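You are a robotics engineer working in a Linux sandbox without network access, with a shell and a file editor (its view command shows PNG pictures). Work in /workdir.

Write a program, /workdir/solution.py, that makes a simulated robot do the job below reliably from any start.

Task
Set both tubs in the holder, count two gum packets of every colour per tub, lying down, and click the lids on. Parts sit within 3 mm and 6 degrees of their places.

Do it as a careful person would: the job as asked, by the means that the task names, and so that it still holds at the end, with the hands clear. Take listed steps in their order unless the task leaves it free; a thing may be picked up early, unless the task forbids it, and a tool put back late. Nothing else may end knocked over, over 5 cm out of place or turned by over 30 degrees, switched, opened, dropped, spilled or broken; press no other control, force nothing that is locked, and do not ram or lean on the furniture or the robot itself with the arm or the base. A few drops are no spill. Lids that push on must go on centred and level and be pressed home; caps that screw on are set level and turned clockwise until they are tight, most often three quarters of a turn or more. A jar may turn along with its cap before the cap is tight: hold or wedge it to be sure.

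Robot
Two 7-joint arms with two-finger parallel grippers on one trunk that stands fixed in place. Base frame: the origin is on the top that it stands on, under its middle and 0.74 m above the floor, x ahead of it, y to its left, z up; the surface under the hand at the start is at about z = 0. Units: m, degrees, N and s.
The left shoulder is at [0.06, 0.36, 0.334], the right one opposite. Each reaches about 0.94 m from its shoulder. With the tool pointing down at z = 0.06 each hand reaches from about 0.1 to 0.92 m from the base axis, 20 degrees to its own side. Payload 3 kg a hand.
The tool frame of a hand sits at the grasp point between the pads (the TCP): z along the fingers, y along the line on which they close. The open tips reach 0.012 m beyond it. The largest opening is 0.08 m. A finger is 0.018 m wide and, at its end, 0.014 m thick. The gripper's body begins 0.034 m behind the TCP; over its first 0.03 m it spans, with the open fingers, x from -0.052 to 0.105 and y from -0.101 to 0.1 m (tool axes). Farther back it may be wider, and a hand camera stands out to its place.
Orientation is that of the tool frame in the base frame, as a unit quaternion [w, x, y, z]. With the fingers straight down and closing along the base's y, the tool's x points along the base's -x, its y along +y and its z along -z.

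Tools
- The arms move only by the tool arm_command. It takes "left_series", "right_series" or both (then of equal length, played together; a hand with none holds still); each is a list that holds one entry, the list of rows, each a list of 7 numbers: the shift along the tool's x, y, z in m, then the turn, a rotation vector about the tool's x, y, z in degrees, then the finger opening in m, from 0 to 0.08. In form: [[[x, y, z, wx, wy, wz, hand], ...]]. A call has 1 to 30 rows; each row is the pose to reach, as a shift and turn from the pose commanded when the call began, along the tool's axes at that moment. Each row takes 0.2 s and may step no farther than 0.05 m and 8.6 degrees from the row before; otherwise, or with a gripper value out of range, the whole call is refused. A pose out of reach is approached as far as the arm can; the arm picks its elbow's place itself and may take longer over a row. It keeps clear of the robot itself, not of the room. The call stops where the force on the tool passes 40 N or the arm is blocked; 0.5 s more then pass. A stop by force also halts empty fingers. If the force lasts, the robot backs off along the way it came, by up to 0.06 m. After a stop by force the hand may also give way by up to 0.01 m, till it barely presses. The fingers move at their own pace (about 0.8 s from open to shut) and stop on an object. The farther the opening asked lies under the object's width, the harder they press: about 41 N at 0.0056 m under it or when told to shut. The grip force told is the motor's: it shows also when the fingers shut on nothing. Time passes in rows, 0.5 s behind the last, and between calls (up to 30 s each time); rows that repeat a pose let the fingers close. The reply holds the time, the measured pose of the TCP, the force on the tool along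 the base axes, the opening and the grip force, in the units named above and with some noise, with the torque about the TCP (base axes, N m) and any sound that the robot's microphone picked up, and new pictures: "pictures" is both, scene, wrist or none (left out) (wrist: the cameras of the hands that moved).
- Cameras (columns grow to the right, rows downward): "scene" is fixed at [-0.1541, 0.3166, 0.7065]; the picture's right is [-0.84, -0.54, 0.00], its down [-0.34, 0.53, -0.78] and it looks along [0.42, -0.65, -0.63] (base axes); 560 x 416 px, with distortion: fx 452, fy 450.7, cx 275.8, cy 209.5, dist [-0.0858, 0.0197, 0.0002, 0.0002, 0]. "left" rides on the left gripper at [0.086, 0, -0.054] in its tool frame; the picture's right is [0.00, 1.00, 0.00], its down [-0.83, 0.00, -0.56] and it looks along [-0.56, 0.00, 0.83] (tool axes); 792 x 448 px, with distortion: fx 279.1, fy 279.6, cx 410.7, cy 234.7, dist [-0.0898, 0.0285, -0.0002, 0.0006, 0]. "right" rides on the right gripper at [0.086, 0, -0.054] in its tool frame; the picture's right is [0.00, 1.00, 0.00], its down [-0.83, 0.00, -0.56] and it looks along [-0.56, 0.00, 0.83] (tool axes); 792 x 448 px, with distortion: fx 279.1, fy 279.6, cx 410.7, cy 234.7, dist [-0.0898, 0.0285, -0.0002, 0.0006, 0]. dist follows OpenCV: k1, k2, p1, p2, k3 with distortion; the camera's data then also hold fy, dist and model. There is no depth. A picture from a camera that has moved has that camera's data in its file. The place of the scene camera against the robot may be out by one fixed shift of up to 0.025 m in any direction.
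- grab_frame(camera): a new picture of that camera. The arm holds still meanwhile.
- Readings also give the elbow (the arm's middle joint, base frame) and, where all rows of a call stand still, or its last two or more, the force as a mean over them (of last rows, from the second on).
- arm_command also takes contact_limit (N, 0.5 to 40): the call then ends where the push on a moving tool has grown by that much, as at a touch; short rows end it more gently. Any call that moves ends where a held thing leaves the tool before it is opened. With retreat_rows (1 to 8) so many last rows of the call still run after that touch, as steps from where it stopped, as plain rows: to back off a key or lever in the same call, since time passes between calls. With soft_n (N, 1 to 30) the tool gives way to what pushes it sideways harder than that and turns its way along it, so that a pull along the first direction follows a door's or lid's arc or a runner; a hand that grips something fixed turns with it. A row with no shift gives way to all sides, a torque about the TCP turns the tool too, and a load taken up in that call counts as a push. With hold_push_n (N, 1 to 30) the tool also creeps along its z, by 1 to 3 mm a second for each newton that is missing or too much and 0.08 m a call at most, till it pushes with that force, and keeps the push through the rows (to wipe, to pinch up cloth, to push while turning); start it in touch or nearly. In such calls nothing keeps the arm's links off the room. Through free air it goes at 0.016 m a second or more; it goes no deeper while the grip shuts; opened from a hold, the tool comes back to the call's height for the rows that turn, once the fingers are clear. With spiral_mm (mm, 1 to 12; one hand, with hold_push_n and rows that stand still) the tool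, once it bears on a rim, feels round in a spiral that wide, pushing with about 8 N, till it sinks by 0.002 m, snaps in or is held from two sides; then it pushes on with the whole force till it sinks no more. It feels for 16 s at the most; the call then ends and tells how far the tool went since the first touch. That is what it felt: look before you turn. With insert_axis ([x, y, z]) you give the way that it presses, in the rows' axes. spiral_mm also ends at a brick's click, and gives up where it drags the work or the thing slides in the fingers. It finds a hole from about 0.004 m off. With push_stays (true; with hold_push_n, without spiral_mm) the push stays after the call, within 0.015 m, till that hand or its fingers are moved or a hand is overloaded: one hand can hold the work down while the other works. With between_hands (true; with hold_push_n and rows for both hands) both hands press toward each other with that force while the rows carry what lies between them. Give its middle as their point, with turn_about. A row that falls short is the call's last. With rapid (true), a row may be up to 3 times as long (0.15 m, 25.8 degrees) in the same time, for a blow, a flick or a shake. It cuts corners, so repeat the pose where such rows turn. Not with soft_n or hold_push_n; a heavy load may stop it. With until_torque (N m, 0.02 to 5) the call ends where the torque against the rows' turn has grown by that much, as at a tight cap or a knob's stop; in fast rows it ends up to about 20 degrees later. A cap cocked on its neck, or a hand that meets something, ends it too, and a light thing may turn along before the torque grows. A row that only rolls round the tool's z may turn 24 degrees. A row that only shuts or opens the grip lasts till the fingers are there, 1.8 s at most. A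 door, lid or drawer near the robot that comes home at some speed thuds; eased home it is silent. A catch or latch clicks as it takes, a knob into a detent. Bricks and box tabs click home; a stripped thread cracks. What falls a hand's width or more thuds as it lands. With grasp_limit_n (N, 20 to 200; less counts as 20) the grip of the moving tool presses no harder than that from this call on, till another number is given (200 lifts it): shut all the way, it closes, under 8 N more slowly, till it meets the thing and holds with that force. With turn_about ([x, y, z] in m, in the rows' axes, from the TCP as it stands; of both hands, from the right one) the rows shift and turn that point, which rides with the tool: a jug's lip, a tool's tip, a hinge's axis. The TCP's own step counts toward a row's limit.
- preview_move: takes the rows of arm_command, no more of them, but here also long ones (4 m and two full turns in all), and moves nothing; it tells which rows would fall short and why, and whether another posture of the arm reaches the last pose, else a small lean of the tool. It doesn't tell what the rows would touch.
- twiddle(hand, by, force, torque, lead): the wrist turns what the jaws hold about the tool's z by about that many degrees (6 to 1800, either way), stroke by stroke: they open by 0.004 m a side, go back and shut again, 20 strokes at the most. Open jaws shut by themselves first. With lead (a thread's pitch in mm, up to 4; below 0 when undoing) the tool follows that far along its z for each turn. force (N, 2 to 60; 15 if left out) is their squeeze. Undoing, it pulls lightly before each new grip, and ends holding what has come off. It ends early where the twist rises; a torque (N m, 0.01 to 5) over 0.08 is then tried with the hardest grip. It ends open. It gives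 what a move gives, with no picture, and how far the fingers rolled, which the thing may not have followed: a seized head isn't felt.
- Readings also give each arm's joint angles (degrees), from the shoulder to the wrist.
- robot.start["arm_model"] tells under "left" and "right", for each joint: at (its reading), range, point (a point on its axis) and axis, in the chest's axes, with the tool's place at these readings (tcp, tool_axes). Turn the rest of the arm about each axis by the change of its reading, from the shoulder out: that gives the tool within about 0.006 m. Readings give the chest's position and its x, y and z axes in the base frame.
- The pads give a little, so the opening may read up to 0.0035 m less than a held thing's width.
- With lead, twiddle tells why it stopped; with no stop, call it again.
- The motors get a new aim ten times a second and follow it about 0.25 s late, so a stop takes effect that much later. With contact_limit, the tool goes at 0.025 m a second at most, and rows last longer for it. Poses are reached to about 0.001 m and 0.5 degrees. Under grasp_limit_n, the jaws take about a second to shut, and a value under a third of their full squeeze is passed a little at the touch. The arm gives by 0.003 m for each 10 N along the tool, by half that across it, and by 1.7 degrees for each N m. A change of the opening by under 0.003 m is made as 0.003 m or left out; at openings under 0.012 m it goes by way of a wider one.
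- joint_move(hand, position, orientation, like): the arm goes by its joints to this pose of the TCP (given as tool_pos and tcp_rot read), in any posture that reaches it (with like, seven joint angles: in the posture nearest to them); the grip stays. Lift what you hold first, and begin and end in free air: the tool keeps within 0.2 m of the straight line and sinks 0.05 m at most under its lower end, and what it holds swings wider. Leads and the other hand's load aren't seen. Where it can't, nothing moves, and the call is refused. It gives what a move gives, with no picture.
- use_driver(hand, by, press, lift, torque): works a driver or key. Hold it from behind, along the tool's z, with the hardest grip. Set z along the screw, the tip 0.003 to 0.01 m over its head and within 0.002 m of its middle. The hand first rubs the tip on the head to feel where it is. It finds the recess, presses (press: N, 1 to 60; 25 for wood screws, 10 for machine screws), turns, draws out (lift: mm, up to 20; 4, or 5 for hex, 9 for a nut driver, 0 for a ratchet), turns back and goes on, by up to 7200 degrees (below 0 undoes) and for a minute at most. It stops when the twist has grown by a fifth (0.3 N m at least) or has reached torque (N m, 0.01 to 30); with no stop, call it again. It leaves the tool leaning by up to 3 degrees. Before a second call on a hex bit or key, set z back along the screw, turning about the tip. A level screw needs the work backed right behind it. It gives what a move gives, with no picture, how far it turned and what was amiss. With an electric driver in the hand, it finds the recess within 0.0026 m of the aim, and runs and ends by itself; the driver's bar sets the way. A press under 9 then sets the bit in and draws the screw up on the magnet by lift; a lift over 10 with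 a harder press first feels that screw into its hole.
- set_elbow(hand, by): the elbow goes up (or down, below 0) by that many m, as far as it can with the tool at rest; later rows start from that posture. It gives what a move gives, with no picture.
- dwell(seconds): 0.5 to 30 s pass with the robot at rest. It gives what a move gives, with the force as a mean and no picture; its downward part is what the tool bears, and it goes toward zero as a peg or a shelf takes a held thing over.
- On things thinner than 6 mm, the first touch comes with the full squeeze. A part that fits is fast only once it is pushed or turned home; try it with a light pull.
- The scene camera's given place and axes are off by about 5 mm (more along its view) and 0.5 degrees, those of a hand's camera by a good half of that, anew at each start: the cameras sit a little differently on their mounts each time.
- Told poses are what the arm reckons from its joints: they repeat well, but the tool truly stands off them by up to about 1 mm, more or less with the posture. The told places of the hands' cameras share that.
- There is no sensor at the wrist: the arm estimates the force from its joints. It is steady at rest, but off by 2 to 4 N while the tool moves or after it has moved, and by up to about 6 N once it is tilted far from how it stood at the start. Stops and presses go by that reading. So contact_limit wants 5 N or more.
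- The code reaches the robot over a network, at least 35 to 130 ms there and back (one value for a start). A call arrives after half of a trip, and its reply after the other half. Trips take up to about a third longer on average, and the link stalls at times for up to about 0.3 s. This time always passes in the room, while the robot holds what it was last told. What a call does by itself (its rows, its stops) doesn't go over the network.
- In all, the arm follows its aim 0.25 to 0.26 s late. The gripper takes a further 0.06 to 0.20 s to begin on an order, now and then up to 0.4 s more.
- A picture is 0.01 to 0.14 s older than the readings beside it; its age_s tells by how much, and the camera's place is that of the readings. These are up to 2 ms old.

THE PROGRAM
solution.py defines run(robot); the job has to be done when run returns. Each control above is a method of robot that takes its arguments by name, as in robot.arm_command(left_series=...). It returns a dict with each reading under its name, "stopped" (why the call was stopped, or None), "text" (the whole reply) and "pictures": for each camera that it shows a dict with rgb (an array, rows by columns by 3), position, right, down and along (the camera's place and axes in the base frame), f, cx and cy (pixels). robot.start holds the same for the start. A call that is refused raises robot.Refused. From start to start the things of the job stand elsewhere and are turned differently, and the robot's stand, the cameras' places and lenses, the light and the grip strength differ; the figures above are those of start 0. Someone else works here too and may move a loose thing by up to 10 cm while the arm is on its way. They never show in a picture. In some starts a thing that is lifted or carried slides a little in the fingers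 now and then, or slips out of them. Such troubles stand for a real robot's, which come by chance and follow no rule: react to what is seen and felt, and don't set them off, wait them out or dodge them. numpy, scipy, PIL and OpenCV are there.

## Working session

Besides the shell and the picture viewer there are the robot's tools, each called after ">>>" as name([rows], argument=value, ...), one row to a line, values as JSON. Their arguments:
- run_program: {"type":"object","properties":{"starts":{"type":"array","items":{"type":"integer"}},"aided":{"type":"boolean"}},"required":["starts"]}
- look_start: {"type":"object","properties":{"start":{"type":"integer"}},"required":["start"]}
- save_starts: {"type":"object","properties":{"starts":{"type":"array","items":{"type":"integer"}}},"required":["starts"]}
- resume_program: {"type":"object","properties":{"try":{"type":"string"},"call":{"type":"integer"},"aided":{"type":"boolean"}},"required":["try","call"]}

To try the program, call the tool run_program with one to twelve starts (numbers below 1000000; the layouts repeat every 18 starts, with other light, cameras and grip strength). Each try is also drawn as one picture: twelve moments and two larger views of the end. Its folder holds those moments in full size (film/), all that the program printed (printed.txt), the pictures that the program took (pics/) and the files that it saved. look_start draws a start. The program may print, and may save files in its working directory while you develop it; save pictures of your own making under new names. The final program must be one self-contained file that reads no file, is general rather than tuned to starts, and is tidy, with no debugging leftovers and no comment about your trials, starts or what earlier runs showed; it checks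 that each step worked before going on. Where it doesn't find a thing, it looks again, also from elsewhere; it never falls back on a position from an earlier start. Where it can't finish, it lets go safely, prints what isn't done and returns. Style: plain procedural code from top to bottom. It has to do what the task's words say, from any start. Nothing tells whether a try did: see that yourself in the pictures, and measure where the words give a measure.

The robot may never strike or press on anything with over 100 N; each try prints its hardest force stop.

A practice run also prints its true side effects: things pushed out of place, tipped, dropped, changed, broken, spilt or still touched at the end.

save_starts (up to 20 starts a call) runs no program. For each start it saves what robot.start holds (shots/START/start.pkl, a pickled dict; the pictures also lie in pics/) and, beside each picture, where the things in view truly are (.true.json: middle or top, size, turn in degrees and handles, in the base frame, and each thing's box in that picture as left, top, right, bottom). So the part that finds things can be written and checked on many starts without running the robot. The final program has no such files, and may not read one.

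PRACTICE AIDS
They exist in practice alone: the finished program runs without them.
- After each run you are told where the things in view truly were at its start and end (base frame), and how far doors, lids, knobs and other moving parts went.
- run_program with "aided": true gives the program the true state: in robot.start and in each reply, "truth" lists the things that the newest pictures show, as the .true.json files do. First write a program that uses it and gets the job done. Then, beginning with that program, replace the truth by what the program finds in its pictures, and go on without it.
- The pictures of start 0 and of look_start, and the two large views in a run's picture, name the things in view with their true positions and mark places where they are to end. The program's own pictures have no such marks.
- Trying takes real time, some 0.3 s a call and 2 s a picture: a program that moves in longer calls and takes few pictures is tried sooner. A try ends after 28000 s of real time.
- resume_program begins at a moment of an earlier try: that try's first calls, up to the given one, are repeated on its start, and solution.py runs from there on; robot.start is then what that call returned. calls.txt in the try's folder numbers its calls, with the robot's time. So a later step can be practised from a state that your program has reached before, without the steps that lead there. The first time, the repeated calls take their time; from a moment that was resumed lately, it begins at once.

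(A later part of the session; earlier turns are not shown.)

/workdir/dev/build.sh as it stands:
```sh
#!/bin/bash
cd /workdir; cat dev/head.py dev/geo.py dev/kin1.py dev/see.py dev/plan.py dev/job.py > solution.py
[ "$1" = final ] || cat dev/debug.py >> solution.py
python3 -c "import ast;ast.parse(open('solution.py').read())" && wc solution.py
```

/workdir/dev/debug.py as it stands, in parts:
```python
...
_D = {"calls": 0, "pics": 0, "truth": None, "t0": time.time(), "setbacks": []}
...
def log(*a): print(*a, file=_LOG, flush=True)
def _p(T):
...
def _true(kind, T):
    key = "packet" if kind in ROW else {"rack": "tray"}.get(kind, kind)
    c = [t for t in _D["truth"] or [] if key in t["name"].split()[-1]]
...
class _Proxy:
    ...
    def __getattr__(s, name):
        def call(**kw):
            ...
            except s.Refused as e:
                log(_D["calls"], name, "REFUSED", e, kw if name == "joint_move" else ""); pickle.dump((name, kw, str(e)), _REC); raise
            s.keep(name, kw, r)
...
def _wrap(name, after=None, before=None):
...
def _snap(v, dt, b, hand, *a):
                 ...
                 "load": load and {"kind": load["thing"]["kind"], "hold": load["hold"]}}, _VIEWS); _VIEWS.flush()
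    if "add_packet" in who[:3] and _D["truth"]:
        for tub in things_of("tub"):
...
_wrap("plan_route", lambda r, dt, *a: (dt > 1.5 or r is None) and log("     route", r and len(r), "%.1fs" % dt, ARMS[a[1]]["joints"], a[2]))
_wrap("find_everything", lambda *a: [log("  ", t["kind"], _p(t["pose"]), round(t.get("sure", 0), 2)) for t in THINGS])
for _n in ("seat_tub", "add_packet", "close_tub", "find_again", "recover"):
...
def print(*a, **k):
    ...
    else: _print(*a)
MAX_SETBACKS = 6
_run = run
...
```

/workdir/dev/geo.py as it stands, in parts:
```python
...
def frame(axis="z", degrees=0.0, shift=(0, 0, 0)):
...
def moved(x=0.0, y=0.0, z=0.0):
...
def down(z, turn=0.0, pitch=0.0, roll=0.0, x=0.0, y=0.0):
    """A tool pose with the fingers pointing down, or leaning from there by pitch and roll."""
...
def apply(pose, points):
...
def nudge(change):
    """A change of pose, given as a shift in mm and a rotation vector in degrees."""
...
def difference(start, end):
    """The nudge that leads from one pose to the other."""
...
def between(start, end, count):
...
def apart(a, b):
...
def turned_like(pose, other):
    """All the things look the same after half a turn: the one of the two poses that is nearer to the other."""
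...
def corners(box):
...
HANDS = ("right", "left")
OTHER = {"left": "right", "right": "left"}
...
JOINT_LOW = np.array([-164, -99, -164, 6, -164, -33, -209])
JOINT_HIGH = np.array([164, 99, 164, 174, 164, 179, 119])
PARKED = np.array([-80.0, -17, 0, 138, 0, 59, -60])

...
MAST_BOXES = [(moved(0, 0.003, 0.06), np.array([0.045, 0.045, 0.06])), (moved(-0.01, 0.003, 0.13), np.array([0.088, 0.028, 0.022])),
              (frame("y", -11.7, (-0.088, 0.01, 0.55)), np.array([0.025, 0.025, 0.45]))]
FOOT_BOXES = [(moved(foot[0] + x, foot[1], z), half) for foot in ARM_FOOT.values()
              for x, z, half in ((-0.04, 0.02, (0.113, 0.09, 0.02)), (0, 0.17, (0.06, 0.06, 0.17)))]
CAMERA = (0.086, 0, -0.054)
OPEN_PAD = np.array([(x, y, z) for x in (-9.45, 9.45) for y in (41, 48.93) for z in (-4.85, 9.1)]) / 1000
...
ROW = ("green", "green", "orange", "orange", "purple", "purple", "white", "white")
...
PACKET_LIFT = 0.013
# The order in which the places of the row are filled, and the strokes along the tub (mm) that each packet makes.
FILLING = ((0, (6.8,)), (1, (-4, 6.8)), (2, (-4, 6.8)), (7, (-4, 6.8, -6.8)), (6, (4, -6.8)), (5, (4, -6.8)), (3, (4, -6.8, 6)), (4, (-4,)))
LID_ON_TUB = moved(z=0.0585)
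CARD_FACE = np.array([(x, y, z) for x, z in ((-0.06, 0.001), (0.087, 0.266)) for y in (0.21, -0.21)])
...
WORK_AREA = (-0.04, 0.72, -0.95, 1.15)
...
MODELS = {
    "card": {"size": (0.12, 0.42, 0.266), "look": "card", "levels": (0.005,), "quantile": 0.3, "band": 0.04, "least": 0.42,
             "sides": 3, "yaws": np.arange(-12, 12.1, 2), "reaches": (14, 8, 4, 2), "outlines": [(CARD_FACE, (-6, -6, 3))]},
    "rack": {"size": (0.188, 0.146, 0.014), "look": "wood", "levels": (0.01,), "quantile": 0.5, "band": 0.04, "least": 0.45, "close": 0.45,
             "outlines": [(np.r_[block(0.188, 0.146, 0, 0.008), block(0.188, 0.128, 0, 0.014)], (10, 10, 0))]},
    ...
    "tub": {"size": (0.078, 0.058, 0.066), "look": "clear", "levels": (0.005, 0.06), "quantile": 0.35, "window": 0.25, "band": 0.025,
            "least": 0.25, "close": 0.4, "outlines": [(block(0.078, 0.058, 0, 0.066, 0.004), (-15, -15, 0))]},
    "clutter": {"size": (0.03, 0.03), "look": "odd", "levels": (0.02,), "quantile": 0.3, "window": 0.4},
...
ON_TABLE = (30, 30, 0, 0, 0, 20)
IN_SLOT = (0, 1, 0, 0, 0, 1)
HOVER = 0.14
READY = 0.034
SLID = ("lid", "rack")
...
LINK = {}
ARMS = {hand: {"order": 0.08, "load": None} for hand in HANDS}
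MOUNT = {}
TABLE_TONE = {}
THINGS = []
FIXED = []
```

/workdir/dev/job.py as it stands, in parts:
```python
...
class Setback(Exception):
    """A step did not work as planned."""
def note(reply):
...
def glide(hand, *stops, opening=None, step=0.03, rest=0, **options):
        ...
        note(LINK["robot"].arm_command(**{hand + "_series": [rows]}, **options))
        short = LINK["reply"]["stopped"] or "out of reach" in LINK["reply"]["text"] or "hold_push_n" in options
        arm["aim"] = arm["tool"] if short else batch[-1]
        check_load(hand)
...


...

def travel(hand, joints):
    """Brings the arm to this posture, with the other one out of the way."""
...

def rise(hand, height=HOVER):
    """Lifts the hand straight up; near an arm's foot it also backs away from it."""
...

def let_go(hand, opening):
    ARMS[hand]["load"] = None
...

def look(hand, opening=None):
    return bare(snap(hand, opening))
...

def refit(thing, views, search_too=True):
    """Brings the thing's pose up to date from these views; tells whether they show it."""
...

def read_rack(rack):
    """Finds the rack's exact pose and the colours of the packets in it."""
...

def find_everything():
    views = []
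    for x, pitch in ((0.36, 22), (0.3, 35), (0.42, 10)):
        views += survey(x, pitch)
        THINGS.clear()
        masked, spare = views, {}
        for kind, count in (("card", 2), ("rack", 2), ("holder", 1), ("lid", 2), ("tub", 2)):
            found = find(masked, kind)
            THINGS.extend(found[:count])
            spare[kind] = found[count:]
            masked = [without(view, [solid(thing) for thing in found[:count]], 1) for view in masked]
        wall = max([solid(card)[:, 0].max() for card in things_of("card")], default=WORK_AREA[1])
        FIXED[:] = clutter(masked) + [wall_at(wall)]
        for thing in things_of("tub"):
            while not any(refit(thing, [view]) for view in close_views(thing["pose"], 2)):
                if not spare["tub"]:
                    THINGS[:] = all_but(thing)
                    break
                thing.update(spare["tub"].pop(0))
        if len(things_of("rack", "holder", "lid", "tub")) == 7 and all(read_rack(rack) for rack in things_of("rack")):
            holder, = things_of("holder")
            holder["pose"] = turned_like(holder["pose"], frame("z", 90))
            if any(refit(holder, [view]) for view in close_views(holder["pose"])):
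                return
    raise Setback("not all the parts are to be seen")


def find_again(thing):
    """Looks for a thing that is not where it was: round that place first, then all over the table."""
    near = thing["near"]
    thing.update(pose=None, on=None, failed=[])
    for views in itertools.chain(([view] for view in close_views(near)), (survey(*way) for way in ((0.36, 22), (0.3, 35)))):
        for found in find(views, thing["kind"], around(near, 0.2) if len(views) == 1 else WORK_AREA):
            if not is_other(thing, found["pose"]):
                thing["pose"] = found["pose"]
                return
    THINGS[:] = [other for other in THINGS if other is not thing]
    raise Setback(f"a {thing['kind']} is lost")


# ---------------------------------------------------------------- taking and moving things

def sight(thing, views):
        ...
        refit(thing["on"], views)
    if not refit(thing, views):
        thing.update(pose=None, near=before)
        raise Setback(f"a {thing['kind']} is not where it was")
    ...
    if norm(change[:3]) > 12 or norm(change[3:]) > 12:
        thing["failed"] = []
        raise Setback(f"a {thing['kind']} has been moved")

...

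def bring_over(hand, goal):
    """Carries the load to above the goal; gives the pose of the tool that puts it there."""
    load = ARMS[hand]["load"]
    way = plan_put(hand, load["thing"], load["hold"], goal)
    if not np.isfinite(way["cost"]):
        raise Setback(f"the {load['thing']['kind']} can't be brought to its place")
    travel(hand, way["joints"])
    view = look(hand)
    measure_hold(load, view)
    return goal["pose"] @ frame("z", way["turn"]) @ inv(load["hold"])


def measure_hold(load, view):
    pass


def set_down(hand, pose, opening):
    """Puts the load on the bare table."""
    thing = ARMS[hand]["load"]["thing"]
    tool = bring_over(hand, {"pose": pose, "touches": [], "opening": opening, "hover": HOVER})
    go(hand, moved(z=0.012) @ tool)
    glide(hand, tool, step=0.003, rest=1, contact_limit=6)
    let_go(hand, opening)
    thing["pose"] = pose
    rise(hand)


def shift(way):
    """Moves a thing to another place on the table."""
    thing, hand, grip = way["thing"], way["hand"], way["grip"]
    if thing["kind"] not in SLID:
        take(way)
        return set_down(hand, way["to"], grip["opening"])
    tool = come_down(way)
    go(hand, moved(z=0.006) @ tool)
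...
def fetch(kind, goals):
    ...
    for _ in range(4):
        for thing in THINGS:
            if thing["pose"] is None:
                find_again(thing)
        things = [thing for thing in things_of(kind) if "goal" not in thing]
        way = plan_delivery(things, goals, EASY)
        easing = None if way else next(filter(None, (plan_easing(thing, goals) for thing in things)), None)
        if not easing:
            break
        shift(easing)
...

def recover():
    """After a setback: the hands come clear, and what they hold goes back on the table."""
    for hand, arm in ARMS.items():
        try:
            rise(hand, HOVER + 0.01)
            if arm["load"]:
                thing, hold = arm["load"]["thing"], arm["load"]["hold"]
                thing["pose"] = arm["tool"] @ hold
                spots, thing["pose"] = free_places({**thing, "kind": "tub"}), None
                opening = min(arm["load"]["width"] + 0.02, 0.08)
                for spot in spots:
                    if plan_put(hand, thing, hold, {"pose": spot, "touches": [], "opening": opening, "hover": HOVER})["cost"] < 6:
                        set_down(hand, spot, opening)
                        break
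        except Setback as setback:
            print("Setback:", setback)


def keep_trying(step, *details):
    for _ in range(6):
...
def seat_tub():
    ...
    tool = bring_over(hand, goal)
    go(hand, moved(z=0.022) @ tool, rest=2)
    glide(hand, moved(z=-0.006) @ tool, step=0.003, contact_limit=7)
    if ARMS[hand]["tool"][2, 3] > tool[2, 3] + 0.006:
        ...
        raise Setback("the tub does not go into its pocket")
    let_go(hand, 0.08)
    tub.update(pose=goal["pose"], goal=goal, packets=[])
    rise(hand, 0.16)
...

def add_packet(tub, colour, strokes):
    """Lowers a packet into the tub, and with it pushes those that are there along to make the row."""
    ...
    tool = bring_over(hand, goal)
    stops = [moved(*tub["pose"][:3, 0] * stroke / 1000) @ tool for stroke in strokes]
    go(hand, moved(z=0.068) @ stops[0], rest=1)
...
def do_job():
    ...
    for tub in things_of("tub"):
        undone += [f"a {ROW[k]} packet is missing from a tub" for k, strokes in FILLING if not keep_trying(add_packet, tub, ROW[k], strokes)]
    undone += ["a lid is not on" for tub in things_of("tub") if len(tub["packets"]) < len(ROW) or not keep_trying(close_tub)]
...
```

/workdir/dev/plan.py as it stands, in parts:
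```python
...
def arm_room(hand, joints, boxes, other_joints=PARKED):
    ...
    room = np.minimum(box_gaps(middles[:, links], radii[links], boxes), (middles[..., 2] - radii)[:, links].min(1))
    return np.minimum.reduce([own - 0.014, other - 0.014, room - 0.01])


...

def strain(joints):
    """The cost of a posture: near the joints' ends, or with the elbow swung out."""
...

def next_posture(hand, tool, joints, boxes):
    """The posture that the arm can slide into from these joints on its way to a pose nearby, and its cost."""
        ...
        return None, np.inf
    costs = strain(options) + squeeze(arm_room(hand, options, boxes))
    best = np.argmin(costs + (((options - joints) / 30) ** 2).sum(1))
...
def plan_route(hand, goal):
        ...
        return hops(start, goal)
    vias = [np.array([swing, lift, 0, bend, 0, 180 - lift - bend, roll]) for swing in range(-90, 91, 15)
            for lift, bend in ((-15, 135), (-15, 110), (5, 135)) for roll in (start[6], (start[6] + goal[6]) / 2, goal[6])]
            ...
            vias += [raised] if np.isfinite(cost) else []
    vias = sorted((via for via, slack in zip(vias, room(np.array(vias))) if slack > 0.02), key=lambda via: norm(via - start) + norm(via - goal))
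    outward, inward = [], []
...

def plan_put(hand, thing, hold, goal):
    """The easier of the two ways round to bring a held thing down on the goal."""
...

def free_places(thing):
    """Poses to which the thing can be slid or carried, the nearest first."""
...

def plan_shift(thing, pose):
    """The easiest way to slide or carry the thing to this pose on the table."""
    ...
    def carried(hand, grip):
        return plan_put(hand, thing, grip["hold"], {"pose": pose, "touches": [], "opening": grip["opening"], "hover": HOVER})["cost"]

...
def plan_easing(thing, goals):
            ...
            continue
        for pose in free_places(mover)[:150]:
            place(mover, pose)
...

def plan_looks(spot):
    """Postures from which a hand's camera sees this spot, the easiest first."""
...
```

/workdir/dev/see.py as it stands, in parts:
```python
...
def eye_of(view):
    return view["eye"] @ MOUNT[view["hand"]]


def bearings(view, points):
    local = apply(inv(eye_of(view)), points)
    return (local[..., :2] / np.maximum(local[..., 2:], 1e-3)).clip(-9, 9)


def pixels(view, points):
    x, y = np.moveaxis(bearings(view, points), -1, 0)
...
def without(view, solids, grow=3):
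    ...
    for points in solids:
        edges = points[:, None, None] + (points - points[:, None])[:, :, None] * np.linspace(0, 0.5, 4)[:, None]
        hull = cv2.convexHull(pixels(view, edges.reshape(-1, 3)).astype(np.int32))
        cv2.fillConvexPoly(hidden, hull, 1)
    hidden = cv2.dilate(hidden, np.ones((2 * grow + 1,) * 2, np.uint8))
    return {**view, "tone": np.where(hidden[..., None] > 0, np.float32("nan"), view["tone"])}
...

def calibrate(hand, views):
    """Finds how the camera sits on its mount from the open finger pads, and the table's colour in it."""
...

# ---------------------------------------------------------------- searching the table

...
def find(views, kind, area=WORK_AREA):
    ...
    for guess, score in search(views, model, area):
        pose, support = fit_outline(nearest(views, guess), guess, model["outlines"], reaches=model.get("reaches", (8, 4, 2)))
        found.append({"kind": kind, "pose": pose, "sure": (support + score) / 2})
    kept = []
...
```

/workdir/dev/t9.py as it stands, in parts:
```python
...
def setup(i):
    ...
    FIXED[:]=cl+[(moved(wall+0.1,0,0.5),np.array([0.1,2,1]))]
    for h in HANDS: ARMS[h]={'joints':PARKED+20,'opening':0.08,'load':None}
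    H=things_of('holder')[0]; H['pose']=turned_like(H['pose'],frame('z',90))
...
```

```bash
cd /workdir; cp -r dev /tmp/dev_bak1; python3 - <<'E'
import re
def sub(f,a,b,n=1):
    s=open(f).read(); assert s.count(a)>=1,(f,a); open(f,'w').write(s.replace(a,b) if n==0 else s.replace(a,b,n))
# ---- geo
sub('dev/geo.py','PARKED = np.array([-80.0, -17, 0, 138, 0, 59, -60])','PARKED = np.array([-106.0, -17, -4, 138, -1, 59, -60])')
sub('dev/geo.py','ARMS = {hand: {"order": 0.08, "load": None} for hand in HANDS}','ARMS = {hand: {"order": 0.08, "load": None, "refused": [], "offset": np.eye(4)} for hand in HANDS}')
# ---- see
sub('dev/see.py','''        edges = points[:, None, None] + (points - points[:, None])[:, :, None] * np.linspace(0, 0.5, 4)[:, None]
        hull = cv2.convexHull(pixels(view, edges.reshape(-1, 3)).astype(np.int32))
        cv2.fillConvexPoly(hidden, hull, 1)
''','''        edges = (points[:, None, None] + (points - points[:, None])[:, :, None] * np.linspace(0, 0.5, 8)[:, None]).reshape(-1, 3)
        ahead = edges[apply(inv(eye_of(view)), edges)[:, 2] > 0.02]
        if len(ahead):
            cv2.fillConvexPoly(hidden, cv2.convexHull(pixels(view, ahead).astype(np.int32)), 1)
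''')
s=open('dev/see.py').read()
a=s.index('def calibrate('); b=s.index('# ---------------------------------------------------------------- searching')
s=s[:a]+'''def pad_matches(views, reach):
    """The outer edges of the wide open finger pads."""
    matches = [match_outline(view, view["tool"], OPEN_PAD * (1, side, 1), np.array([0, 0, -2.5]), reach) for view in views for side in (1, -1)]
    return [{**match, "weight": match["weight"] * (abs(match["points"][:, 1]) > 0.042)} for match in matches]


def calibrate(hand, views):
    """Finds roughly how the camera sits on its mount from the finger pads, and the table's colour in it."""
    views = [view for view in views if view["hand"] == hand]
    change = np.zeros(6)
    TABLE_TONE[hand] = np.zeros(3)

    def errors(change):
        MOUNT[hand] = nudge(change)
        return np.concatenate([misses(m, m["view"]["tool"]) * m["weight"] for m in pads] + [change / (2.5, 2.5, 2.5, 0.03, 0.03, 0.1)])

    for reach in (16, 8, 4, 2):
        MOUNT[hand] = nudge(change)
        pads = pad_matches(views, reach)
        change = least_squares(errors, change, loss="soft_l1").x
    MOUNT[hand] = nudge(change)
    top = grid(np.arange(0.12, 0.45, 0.01), np.arange(-0.45, 0.6, 0.01))
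    TABLE_TONE[hand] = np.nanmedian([tones(view, pixels(view, top)) for view in views], axis=(0, 1, 2))


def calibrate_finely(hand, views, pose):
    """Fits the camera's mount together with the holder's pose, to views of it from several sides; gives that pose."""
    (shape, cue), = MODELS["holder"]["outlines"]
    change = np.r_[difference(np.eye(4), MOUNT[hand]), 0, 0, 0]

    def posed(change):
        MOUNT[hand] = nudge(change[:6])
        return pose @ frame("z", change[8], (*change[6:8] / 1000, 0))

    def errors(change):
        holder = posed(change)
        return np.concatenate([misses(m, holder) * m["weight"] for m in edges] + [misses(m, m["view"]["tool"]) * m["weight"] for m in pads]
                              + [change / (2.5, 2.5, 2.5, 0.2, 0.2, 0.2, 30, 30, 20)])

    for reach in (8, 4, 2):
        edges = [match_outline(bare(view), posed(change), shape, np.array(cue), reach) for view in views]
        pads = pad_matches(views[:2], 3)
        change = least_squares(errors, change, loss="cauchy", f_scale=max(reach / 4, 0.7)).x
    return posed(change)


'''+s[b:]
s=s.replace('''    return view


# ---------------------------------------------------------------- outlines''','''    return view


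def bare(view):
    """The view without the robot."""
    return without(without_hand(view), [corners(box) for box in MAST_BOXES + FOOT_BOXES])


# ---------------------------------------------------------------- outlines''')
s=s.replace('''        pose, support = fit_outline(nearest(views, guess), guess, model["outlines"], reaches=model.get("reaches", (8, 4, 2)))
''','''        fits = [fit_outline(nearest(views, guess), guess @ frame("z", turn), model["outlines"], reaches=model.get("reaches", (8, 4, 2)))
                for turn in model.get("turns", (0,))]
        pose, support = max(fits, key=lambda fit: fit[1])
''')
open('dev/see.py','w').write(s)
sub('dev/geo.py','"least": 0.25, "close": 0.4,','"least": 0.25, "close": 0.4, "turns": (0, 90), "reaches": (14, 8, 4, 2),')
E
cat > /tmp/a.py <<'E'
exec(open('/workdir/dev/ld.py').read())
R=Run('012_start5')
for i in (30,33,59):
    v=R.view(i); near=frame('z',173,(0.3613,0.024,0))
    print(i,[(xyy(f['pose']),round(f['sure'],2)) for f in find([v],'tub',around(near,0.2))])
    T=[t for t in v['meta']['things'] if t['pose'] is not None and t['kind'] in('card','rack','holder','lid')]
    w=without(v,[solid(t) for t in T],1)
    print(i,[(xyy(f['pose']),round(f['sure'],2)) for f in find([w],'tub',around(near,0.2))])
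E
OMP_NUM_THREADS=1 python3 /tmp/a.py; ls v/w*.pkl | wc -l; cat dev/t3.py dev/t2.py | head -60
```

```text
30 [('(0.2179 -0.1636 154.0)', 0.31), ('(0.1786 -0.0114   0.4)', 0.3), ('(0.3903 -0.0558 174.3)', 0.28)]
30 [('(0.3626 -0.0530 173.8)', 0.35)]
33 [('(0.3649 -0.0536 173.5)', 0.39), ('(0.1939 -0.1204  90.4)', 0.33), ('(0.4666 -0.0306  43.6)', 0.27), ('(0.4855 0.1716  56.7)', 0.26)]
33 [('(0.3620 -0.0556 174.4)', 0.35)]
59 [('(0.2806 0.0289  90.1)', 0.76), ('(0.3692 -0.0546 176.2)', 0.57), ('(0.4949 -0.1792   6.6)', 0.43), ('(0.3303 0.0321  92.0)', 0.41), ('(0.4964 0.2582 102.9)', 0.32)]
59 [('(0.2787 0.0295  90.0)', 0.68), ('(0.3733 -0.0537 174.8)', 0.68), ('(0.2969 -0.0698  86.1)', 0.39)]
18
exec(open('/workdir/dev/ld.py').read())
ims=[]
for i in (2,4,9,14,15,3):
    V=sviews(i); things,cl=pickle.load(open(f'v/w{i}.pkl','rb'))
    V=[without(view, [corners(box) for box in ROBOT_BOXES]) for view in V]
    g=lambda c:np.dstack([(c[::-1,::-1]*255).astype(np.uint8)]*3)
    ims.append(g(chart_of(V,MODELS['card'],WORK_AREA)[0]))
    V=[without(v,[solid(t) for t in things if t['kind']!='tub'],1) for v in V]
    ims.append(g(chart_of(V,MODELS['tub'],WORK_AREA)[0]))
    ims.append(g(chart_of(V,{**MODELS['tub'],'quantile':0.4},WORK_AREA)[0]))
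mont(ims,'v/b.png',3)
exec(open('/workdir/dev/ld.py').read())
def card(w,d,h): return np.array([(x,y*w/2,z) for x,z in((0,0.001),(d,h)) for y in(1,-1)])
def fitcard(V,x,y,w=0.41):
    p=np.array([x,y,0,w,0.17,0.266])
    for reach in(20,12,6,3,2):
        T=frame('z',p[2],(p[0],p[1],0)); sh=card(*p[3:])
        ms=[match_outline(v,T,sh,np.array([-6,-6,3.]),reach) for v in V]; ms=[m for m in ms if len(m['points'])]
        p0=p.copy()
        def f(q):
            return np.concatenate([misses({**m,'points':m['points']*(q[4]/p0[4],q[3]/p0[3],q[5]/p0[5])},frame('z',q[2],(q[0],q[1],0)))*m['weight'] for m in ms])
        r=least_squares(f,p,loss='cauchy',f_scale=reach/4,x_scale=(1,1,300,1,1,1)); p=r.x
    print(p,np.median(abs(r.fun))); return frame('z',p[2],(p[0],p[1],0)),card(*p[3:])
ims=[]
for i,cs in((5,[(0.465,0.036)]),(0,[(0.54,-0.33),(0.55,0.6)]),(7,[(0.545,-0.43),(0.54,0.5)]),(12,[(0.545,-0.08)])):
    V=sviews(i); F=[fitcard(V,*c) for c in cs]
    for v in (V[0],V[1]):
        im=pic(v)
        for T,sh in F: draw(im,v,T,sh)
        ims.append(im)
mont(ims[:6],'v/a.png',2)
ims=[]
for i in (0,5,10,11,14,1):
    V=sviews(i)
    for t in truth(i):
        if 'tub' in t['name']:
            T=frame('z',t['yaw'],(*t['centre'][:2],0)); v=nearest(V,T)[0]; u,w=pixels(v,np.array(t['centre'])).astype(int)
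            sl=np.s_[max(w-45,0):w+45,u-50:u+50]; tn=v['tone'][sl]-TABLE_TONE[v['hand']]
            a=np.dstack([(128-700*(tn[...,0]+tn[...,1])).clip(0,255)]*3); a=np.nan_to_num(a).astype(np.uint8)
            ims.append(cv2.resize(np.concatenate([v['rgb'][sl][:,:,::-1],a],1),None,fx=2.5,fy=2.5))
mont(ims,'v/b.png',3)
```

```bash
cd /workdir; python3 - <<'E'
def sub(f,a,b):
    s=open(f).read(); assert s.count(a)==1,(f,a,s.count(a)); open(f,'w').write(s.replace(a,b))
def cut(f,a,b,new):
    s=open(f).read(); i=s.index(a); j=s.index(b,i) if b else len(s); open(f,'w').write(s[:i]+new+s[j:])
P='dev/plan.py'; J='dev/job.py'
sub(P,'''    return np.minimum.reduce([own - 0.014, other - 0.014, room - 0.01])
''','''    for refused in ARMS[hand]["refused"]:
        room[abs(np.atleast_2d(joints) - refused).max(1) < 10] = 0
    return np.minimum.reduce([own - 0.014, other - 0.014, room - 0.01])
''')
sub(P,'for swing in range(-90, 91, 15)','for swing in range(-105, 91, 15)')
cut(P,'def free_places(thing):','def plan_shift','''def slide_places(thing):
    """Poses to which the thing can be slid, the handiest first."""
    pose = thing["pose"]
    steps = [(abs(far - 0.033) + abs(turn) * 0.0008, moved(*apply(frame("z", way), (far, 0, 0))) @ pose @ frame("z", turn))
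             for far in (0.02, 0.033, 0.055, 0.08, 0.12, 0.17) for way in range(0, 360, 30) for turn in (0, 18, -18, 40, -40)]
    least = min(table_room(thing, [pose])[0] - 0.001, 0.006)
    return [goal for _, goal in sorted(steps, key=lambda step: step[0]) if table_room(thing, between(pose, goal, 6)).min() > least]


def free_places(thing, near):
    """Poses on the bare table with room all round for the thing, the nearest first."""
    spots = [frame("z", turn, (x, y, 0)) for x in np.arange(0.2, 0.6, 0.05) for y in np.arange(-0.7, 0.7, 0.05) for turn in (0, 90, 45, 135)]
    return sorted((spot for spot, room in zip(spots, table_room(thing, spots)) if room > 0.035), key=lambda spot: apart(spot, near))[::3]


''')
sub(P,'''        for pose in free_places(mover)[:150]:''','''        for pose in (slide_places(mover) if mover["kind"] in SLID else free_places(mover, start))[:150]:''')
sub(P,'''        return plan_put(hand, thing, grip["hold"], {"pose": pose, "touches": [], "opening": grip["opening"], "hover": HOVER})["cost"]''',
'''        return plan_put(hand, thing, grip["hold"], on_table(pose, grip["opening"]))["cost"]''')
sub(P,'''def plan_put(hand''','''def on_table(pose, opening):
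    """A goal. touches: the things that the hand may come near there. opening: the fingers' as they let go."""
    return {"pose": pose, "touches": [], "opening": opening, "hover": HOVER}


def plan_put(hand''')
cut(P,'def plan_looks(spot):',None,'''def plan_looks(spot, hands=HANDS):
    """Postures from which a hand's camera sees this spot, one for each side, the easiest first."""
    boxes, found = obstacles(), []
    tall = [box for box in boxes + FOOT_BOXES if corners(box)[:, 2].max() > 0.1]
    for turn in range(0, 360, 45):
        for back in (0.02, 0.1, 0.19):
            tool = frame("z", turn, (*spot[:2, 3], 0)) @ down(0.2, x=-back)
            sight = np.linspace(apply(tool, CAMERA), spot[:3, 3] + (0, 0, 0.03), 12)
            if tool_room([tool], 0.08, boxes)[0] > 0.02 and box_gaps(sight[None], 0, tall)[0] > 0.015:
                for hand in hands:
                    joints, cost = best_posture(hand, [tool], boxes)
                    cost += back * 15 + hand_change(hand) * 2 + (0.5 if turn % 180 else 0) + (1 if turn % 90 else 0)
                    found += [(cost + norm(joints - ARMS[hand]["joints"]) / 300, hand, joints, turn)] if np.isfinite(cost) else []
    best = {}
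    for _, hand, joints, turn in sorted(found, key=lambda look: look[0]):
        best.setdefault(turn, (hand, joints))
    return list(best.values())
''')
sub(J,'''        short = LINK["reply"]["stopped"] or "out of reach" in LINK["reply"]["text"] or "hold_push_n" in options
''','''        short = (LINK["reply"]["stopped"] or "out of reach" in LINK["reply"]["text"] or "hold_push_n" in options
                 or apart(arm["tool"], batch[-1]) > 0.004)
''')
cut(J,'def travel(hand','def rise(','''def hop(hand, joints):
    """One move by the joints. Where the robot refuses the posture, the elbow is swung further and further."""
    arm, tool = ARMS[hand], link_frames(hand, joints)[-1][0]
    *vector, w = Rotation.from_matrix(tool[:3, :3]).as_quat().tolist()
    swung = postures(hand, tool, joints[6] + np.arange(-40, 41, 8))
    swung = sorted((other for other in swung if 5 < abs(other - joints).max() < 60
                    and arm_room(hand, other, obstacles(), ARMS[OTHER[hand]]["joints"])[0] > 0.005), key=lambda other: norm(other - joints))
    for like in [joints] + swung:
        try:
            note(LINK["robot"].joint_move(hand=hand, position=tool[:3, 3].tolist(), orientation=[w, *vector], like=like.tolist()))
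        except LINK["robot"].Refused:
            arm["refused"].append(like)
            continue
        arm["aim"] = arm["tool"] if LINK["reply"]["stopped"] else tool
        check_load(hand)
        if LINK["reply"]["stopped"]:
            raise Setback(f"the {hand} arm was held up")
        return
    raise Setback(f"the {hand} arm refuses the way")


def travel(hand, joints):
    """Brings the arm to this posture, with the other one out of the way."""
    arm = ARMS[hand]
    if norm(difference(arm["tool"], link_frames(hand, joints)[-1][0])) < 6 and abs(arm["joints"] - joints).max() < 25:
        return
    if joints is not PARKED:
        travel(OTHER[hand], PARKED)
    route = plan_route(hand, joints)
    if route is None:
        arm["refused"].append(joints)
        raise Setback(f"the {hand} arm has no clear way")
    for via in route:
        hop(hand, via)


''')
sub(J,'''def let_go(hand''','''def lower(hand, tool, limit=7):
    """Goes down slowly till the load touches; gives how far above this pose that is."""
    for _ in range(2):
        glide(hand, moved(z=-0.004) @ tool, step=0.003, contact_limit=limit)
        height = ARMS[hand]["tool"][2, 3] - tool[2, 3]
        if height < 0.003:
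            break
    return height


def let_go(hand''')
cut(J,'def bare(view):','def look(','')
cut(J,'def refit(thing','def read_rack','''def masked(views, things):
    return [without(view, [solid(thing) for thing in things], 1) for view in views]


def refit(thing, views, freedom=ON_TABLE):
    """Brings the thing's pose up to date from these views; tells whether they show it."""
    model = MODELS[thing["kind"]]
    pose, support = fit_outline(views, thing["pose"], model["outlines"], freedom, (10, 5, 2))
    if support < model["close"]:
        for found in find(views, thing["kind"], around(thing["pose"])):
            other, better = fit_outline(views, found["pose"], model["outlines"], reaches=(4, 2))
            if better > support and not is_other(thing, other):
                pose, support = turned_like(other, thing["pose"]), better
    if support >= model["close"]:
        place(thing, pose)
    return support >= model["close"]


def views_from(looks):
    for hand, joints in looks:
        try:
            travel(hand, joints)
        except Setback:
            continue
        yield snap(hand, 0.08)


def close_views(spot, count=3):
    """Views of a spot from near by, from one side after another."""
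    return (bare(view) for view in views_from(plan_looks(spot)[:count]))


def confirm(thing):
    return any(refit(thing, [view]) for view in close_views(thing["pose"], 2))


def tune(hand, holder):
    """Settles the camera's mount, and where the holder stands as this arm reckons."""
    looks = sorted(plan_looks(holder["pose"], [hand])[:5], key=lambda look: look[1][6])
    views = list(views_from(looks))
    if len(views) > 1:
        ARMS[hand]["offset"] = calibrate_finely(hand, views, holder["pose"]) @ inv(holder["pose"])


''')
cut(J,'def find_everything():','# ---------------------------------------------------------------- taking','''def find_everything():
    views = []
    for x, pitch in SURVEYS:
        views += survey(x, pitch)
        THINGS.clear()
        spare = {}
        for kind, count in (("card", 2), ("rack", 2), ("holder", 1), ("lid", 2), ("tub", 2)):
            found = find(masked(views, THINGS), kind)
            THINGS.extend(found[:count])
            spare[kind] = found[count:]
        wall = max([solid(card)[:, 0].max() for card in things_of("card")], default=WORK_AREA[1])
        FIXED[:] = clutter(masked(views, THINGS)) + [wall_at(wall)]
        for tub in things_of("tub"):
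            while not confirm(tub):
                if not spare["tub"]:
                    THINGS[:] = all_but(tub)
                    break
                tub.update(spare["tub"].pop(0))
        if len(things_of("rack", "holder", "lid", "tub")) == 7 and confirm(*things_of("holder")):
            holder, = things_of("holder")
            holder["pose"] = turned_like(holder["pose"], frame("z", 90))
            for hand in sorted(HANDS, key=hand_change):
                tune(hand, holder)
            if all(read_rack(rack) for rack in things_of("rack")):
                return
    raise Setback("not all the parts are to be seen")


def find_again(thing):
    """Looks for a thing that is not where it was: round that place first, then all over the table."""
    near = thing["near"]
    thing.update(pose=None, on=None, failed=[])
    for way in (None,) + SURVEYS:
        views = survey(*way) if way else list(close_views(near))
        known = [other for other in all_but(thing) if other["kind"] != "rack" or thing["kind"] not in ROW]
        for found in find(masked(views, known), thing["kind"], WORK_AREA if way else around(near, 0.22))[:3] if views else ():
            thing["pose"] = found["pose"]
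            if not is_other(thing, found["pose"]) and confirm(thing):
                return
            thing["pose"] = None
    THINGS[:] = [other for other in THINGS if other is not thing]
    raise Setback(f"a {thing['kind']} is lost")


''')
sub('dev/geo.py','HOVER = 0.14\n','SURVEYS = ((0.36, 22), (0.3, 35), (0.42, 10))\nHOVER = 0.14\n')
sub('dev/geo.py','IN_SLOT = ','SIDEWAYS = ')
sub(J,'''    if not refit(thing, views):
        thing.update(pose=None, near=before)''','''    if not refit(thing, views, SIDEWAYS if thing["kind"] in ROW else ON_TABLE):
        thing.update(pose=None, near=before)''')
sub(J,'''        thing["failed"] = []
        raise Setback(f"a {thing['kind']} has been moved")''','''        thing.update(failed=[], unsure=True)
        raise Setback(f"a {thing['kind']} has been moved")''')
cut(J,'def bring_over(','def shift(','''def bring_over(hand, goal):
    """Carries the load to above the goal; gives the pose of the tool that puts it there."""
    arm, load = ARMS[hand], ARMS[hand]["load"]
    for _ in range(4):
        way, refused = plan_put(hand, load["thing"], load["hold"], goal), len(arm["refused"])
        if not np.isfinite(way["cost"]):
            break
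        try:
            travel(hand, way["joints"])
        except Setback:
            if len(arm["refused"]) > refused and arm["load"]:
                continue
            raise
        measure_hold(load, look(hand))
        return arm["offset"] @ goal["pose"] @ frame("z", way["turn"]) @ inv(load["hold"])
    raise Setback(f"the {load['thing']['kind']} can't be brought to its place")


def measure_hold(load, view):
    pass


def set_down(hand, pose, opening):
    """Puts the load on the bare table."""
    thing = ARMS[hand]["load"]["thing"]
    tool = bring_over(hand, on_table(pose, opening))
    go(hand, moved(z=0.03) @ tool)
    lower(hand, tool, 6)
    let_go(hand, opening)
    thing.update(pose=pose, unsure=True)
    rise(hand)


''')
sub(J,'''        things = [thing for thing in things_of(kind) if "goal" not in thing]
''','''        things = [thing for thing in things_of(kind) if "goal" not in thing]
        for thing in things:
            if thing.pop("unsure", False) and kind in ROW and not thing.get("on"):
                refit(thing, list(close_views(thing["pose"], 4)))
''')
sub(J,'''        for thing in THINGS:
            if thing["pose"] is None:
                find_again(thing)''','''        for thing in [thing for thing in THINGS if thing["pose"] is None]:
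            find_again(thing)''')
cut(J,'def recover():','def keep_trying','''def recover():
    """After a setback: the hands come clear, and what they hold goes back on the table."""
    for hand, arm in ARMS.items():
        try:
            rise(hand, HOVER + 0.01)
            if arm["load"]:
                thing, hold, opening = arm["load"]["thing"], arm["load"]["hold"], min(arm["load"]["width"] + 0.02, 0.08)
                for spot in free_places(thing, arm["tool"]):
                    if plan_put(hand, thing, hold, on_table(spot, opening))["cost"] < 6:
                        set_down(hand, spot, opening)
                        break
        except Setback as setback:
            print("Setback:", setback)


''')
cut(J,'''    go(hand, moved(z=0.022) @ tool, rest=2)
    glide(hand, moved(z=-0.006)''','''    let_go(hand, 0.08)
    tub.update''','''    go(hand, moved(z=0.035) @ tool, rest=1)
    if lower(hand, tool) > 0.004 and tub.get("missed"):
        glide(hand, rest=2, hold_push_n=9, spiral_mm=5, insert_axis=(-tool[2, :3]).tolist())
    if ARMS[hand]["tool"][2, 3] > tool[2, 3] + 0.004:
        tub["missed"] = True
        raise Setback("the tub does not go into its pocket")
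''')
sub(J,'def add_packet(tub, colour, strokes):','def add_packet(tub, colour):')
sub(J,'''    stops = [moved(*tub["pose"][:3, 0] * stroke / 1000)''','''    strokes = STROKES[len(tub["packets"])]
    stops = [moved(*tub["pose"][:3, 0] * stroke / 1000)''')
sub(J,'''[f"a {ROW[k]} packet is missing from a tub" for k, strokes in FILLING if not keep_trying(add_packet, tub, ROW[k], strokes)]''',
 '''[f"a {colour} packet is missing from a tub" for colour in FILLING if not keep_trying(add_packet, tub, colour)]''')
cut('dev/geo.py','# The order in which the places','LID_ON_TUB','''# The order in which the packets go in, and the strokes along the tub (mm) with which each pushes the others into the row.
FILLING = [ROW[k] for k in (0, 1, 2, 7, 6, 5, 3, 4)]
STROKES = ((6.8,), (-4, 6.8), (-4, 6.8), (-4, 6.8, -6.8), (4, -6.8), (4, -6.8), (4, -6.8, 6), (-4,))
''')
D='dev/debug.py'
sub(D,'{"rack": "tray"}.get(kind, kind)','kind')
sub(D,'MAX_SETBACKS = 6','MAX_SETBACKS = 14')
sub(D,'''_wrap("find_everything"''','''_wrap("tune", lambda r, dt, b, hand, holder: log("== tune", hand, b, "->", difference(np.eye(4), MOUNT[hand]), _p(ARMS[hand]["offset"] @ holder["pose"]), "%.1fs" % dt), lambda hand, holder: difference(np.eye(4), MOUNT[hand]))
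_wrap("find_everything"''')
sub(D,'''    if "add_packet" in who[:3] and _D["truth"]:''','''    if "close_tub" in who[:3] and _D["truth"]: log("     lids", [(t["name"][-3:], t["centre"], t["yaw"], t.get("tilt")) for t in _D["truth"] if t["name"][-3:] in ("lid", "tub") and norm(np.array(t["centre"][:2]) - v["tool"][:2, 3]) < 0.05])
    if "add_packet" in who[:3] and "bring_over" not in who and "come_down" not in who and _D["truth"]:''')
sub(D,'''log(_D["calls"], name, "REFUSED", e, kw if name == "joint_move" else "")''','''log(_D["calls"], name, "REFUSED", *((kw["hand"], np.round(kw["position"], 3), np.round(kw["like"]).tolist()) if name == "joint_move" else (e,)))''')
E
grep -n "IN_SLOT\|free_places" dev/geo.py dev/see.py dev/plan.py dev/job.py; sed -i "s/ARMS\[h\]={'joints':PARKED+20,'opening':0.08,'load':None}/ARMS[h]={'joints':PARKED+20,'opening':0.08,'load':None,'refused':[]}/" dev/t9.py; dev/build.sh; python3 -m pyflakes solution.py 2>&1 | head; grep -n '"snap"\|click' -r runs/00[6-9]*/log.txt runs/010*/log.txt 2>/dev/null | head -5 | cut -c1-300
```

```text
dev/plan.py:296:def free_places(thing, near):
dev/plan.py:326:        for pose in (slide_places(mover) if mover["kind"] in SLID else free_places(mover, start))[:150]:
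dev/job.py:382:                for spot in free_places(thing, arm["tool"]):
 1449  9057 71646 solution.py
python3.13: No module named pyflakes
```

```bash
cd /workdir; cat > dev/ed.py <<'E'
def sub(f,a,b):
    s=open(f).read(); assert s.count(a)==1,(f,a,s.count(a)); open(f,'w').write(s.replace(a,b))
def cut(f,a,b,new):
    s=open(f).read(); i=s.index(a); j=s.index(b,i) if b else len(s); open(f,'w').write(s[:i]+new+s[j:])
P='dev/plan.py'; J='dev/job.py'; G='dev/geo.py'; S='dev/see.py'; D='dev/debug.py'
E
python3 - <<'E'
exec(open('dev/ed.py').read())
sub(P,'''    for refused in ARMS[hand]["refused"]:
        room[abs(np.atleast_2d(joints) - refused).max(1) < 10] = 0
''','')
cut(P,'def strain(joints):','def next_posture','''def strain(hand, joints):
    """The cost of each posture: near the joints' ends, with the elbow swung out, or like one that the robot has refused."""
    slack = np.minimum(joints - JOINT_LOW, JOINT_HIGH - joints)
    costs = (((10 - slack).clip(0) / 5) ** 2).sum(1) + ((joints[:, [0, 2, 4]] / (130, 80, 80)) ** 2).sum(1)
    for refused in ARMS[hand]["refused"]:
        costs[abs(joints - refused).max(1) < 10] = np.inf
    return costs


''')
s=open(P).read().replace('strain(options)','strain(hand, options)'); open(P,'w').write(s)
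sub(P,'''    vias = sorted((via for via, slack in zip(vias, room(np.array(vias))) if slack > 0.02), key''','''    vias = np.array(vias)
    vias = sorted(vias[(room(vias) > 0.02) & np.isfinite(strain(hand, vias))], key''')
E
dev/build.sh; OMP_NUM_THREADS=1 timeout 300 python3 dev/t4.py 1 8 2>&1 | tail -12
```

```text
 1451  9069 71729 solution.py
    9s
8
    ok green (0.2210 -0.6154  36.2) r 10.1 (0.028, 180, 8, 0, 0.0, 0.0) 0 0.3s
    ok green (0.1939 -0.5783  36.2) r 13.1 (0.028, 180, 8, 6, 0.0, 0.0) 0.8 1.1s
    ok green (0.1309 -0.6243  36.2) r 10.0 (0.028, 0, 8, 0, 0.0, 0.0) 0.8 1.0s
    ok green (0.1930 -0.2711  21.0) r 14.2 (0.028, 180, 0, -6, 0.0, 0.0) 0 0.6s
    ok green (0.1766 -0.2281  21.0) r 12.6 (0.028, 180, 0, 6, 0.0, 0.0) 0 0.6s
    ok green (0.1601 -0.1851  21.0) r 11.2 (0.028, 0, 0, -6, 0.0, 0.0) 0 1.1s
    ok green (0.1437 -0.1422  21.0) r 10.2 (0.028, 0, -8, 0, 0.0, 0.0) 0 1.0s
    ease lid (0.6212 -0.7148 171.4) -> (0.6212 -0.7698 171.4) 55 mm r 2.2 (0.02, 80, -15, 0, 0, 0.0) 0 2.4s
    ok lid (0.6212 -0.7698 171.4) r 8.6 (0.08, 0, 0, 0, 0, 0.0) 0 0.2s
    15s
```

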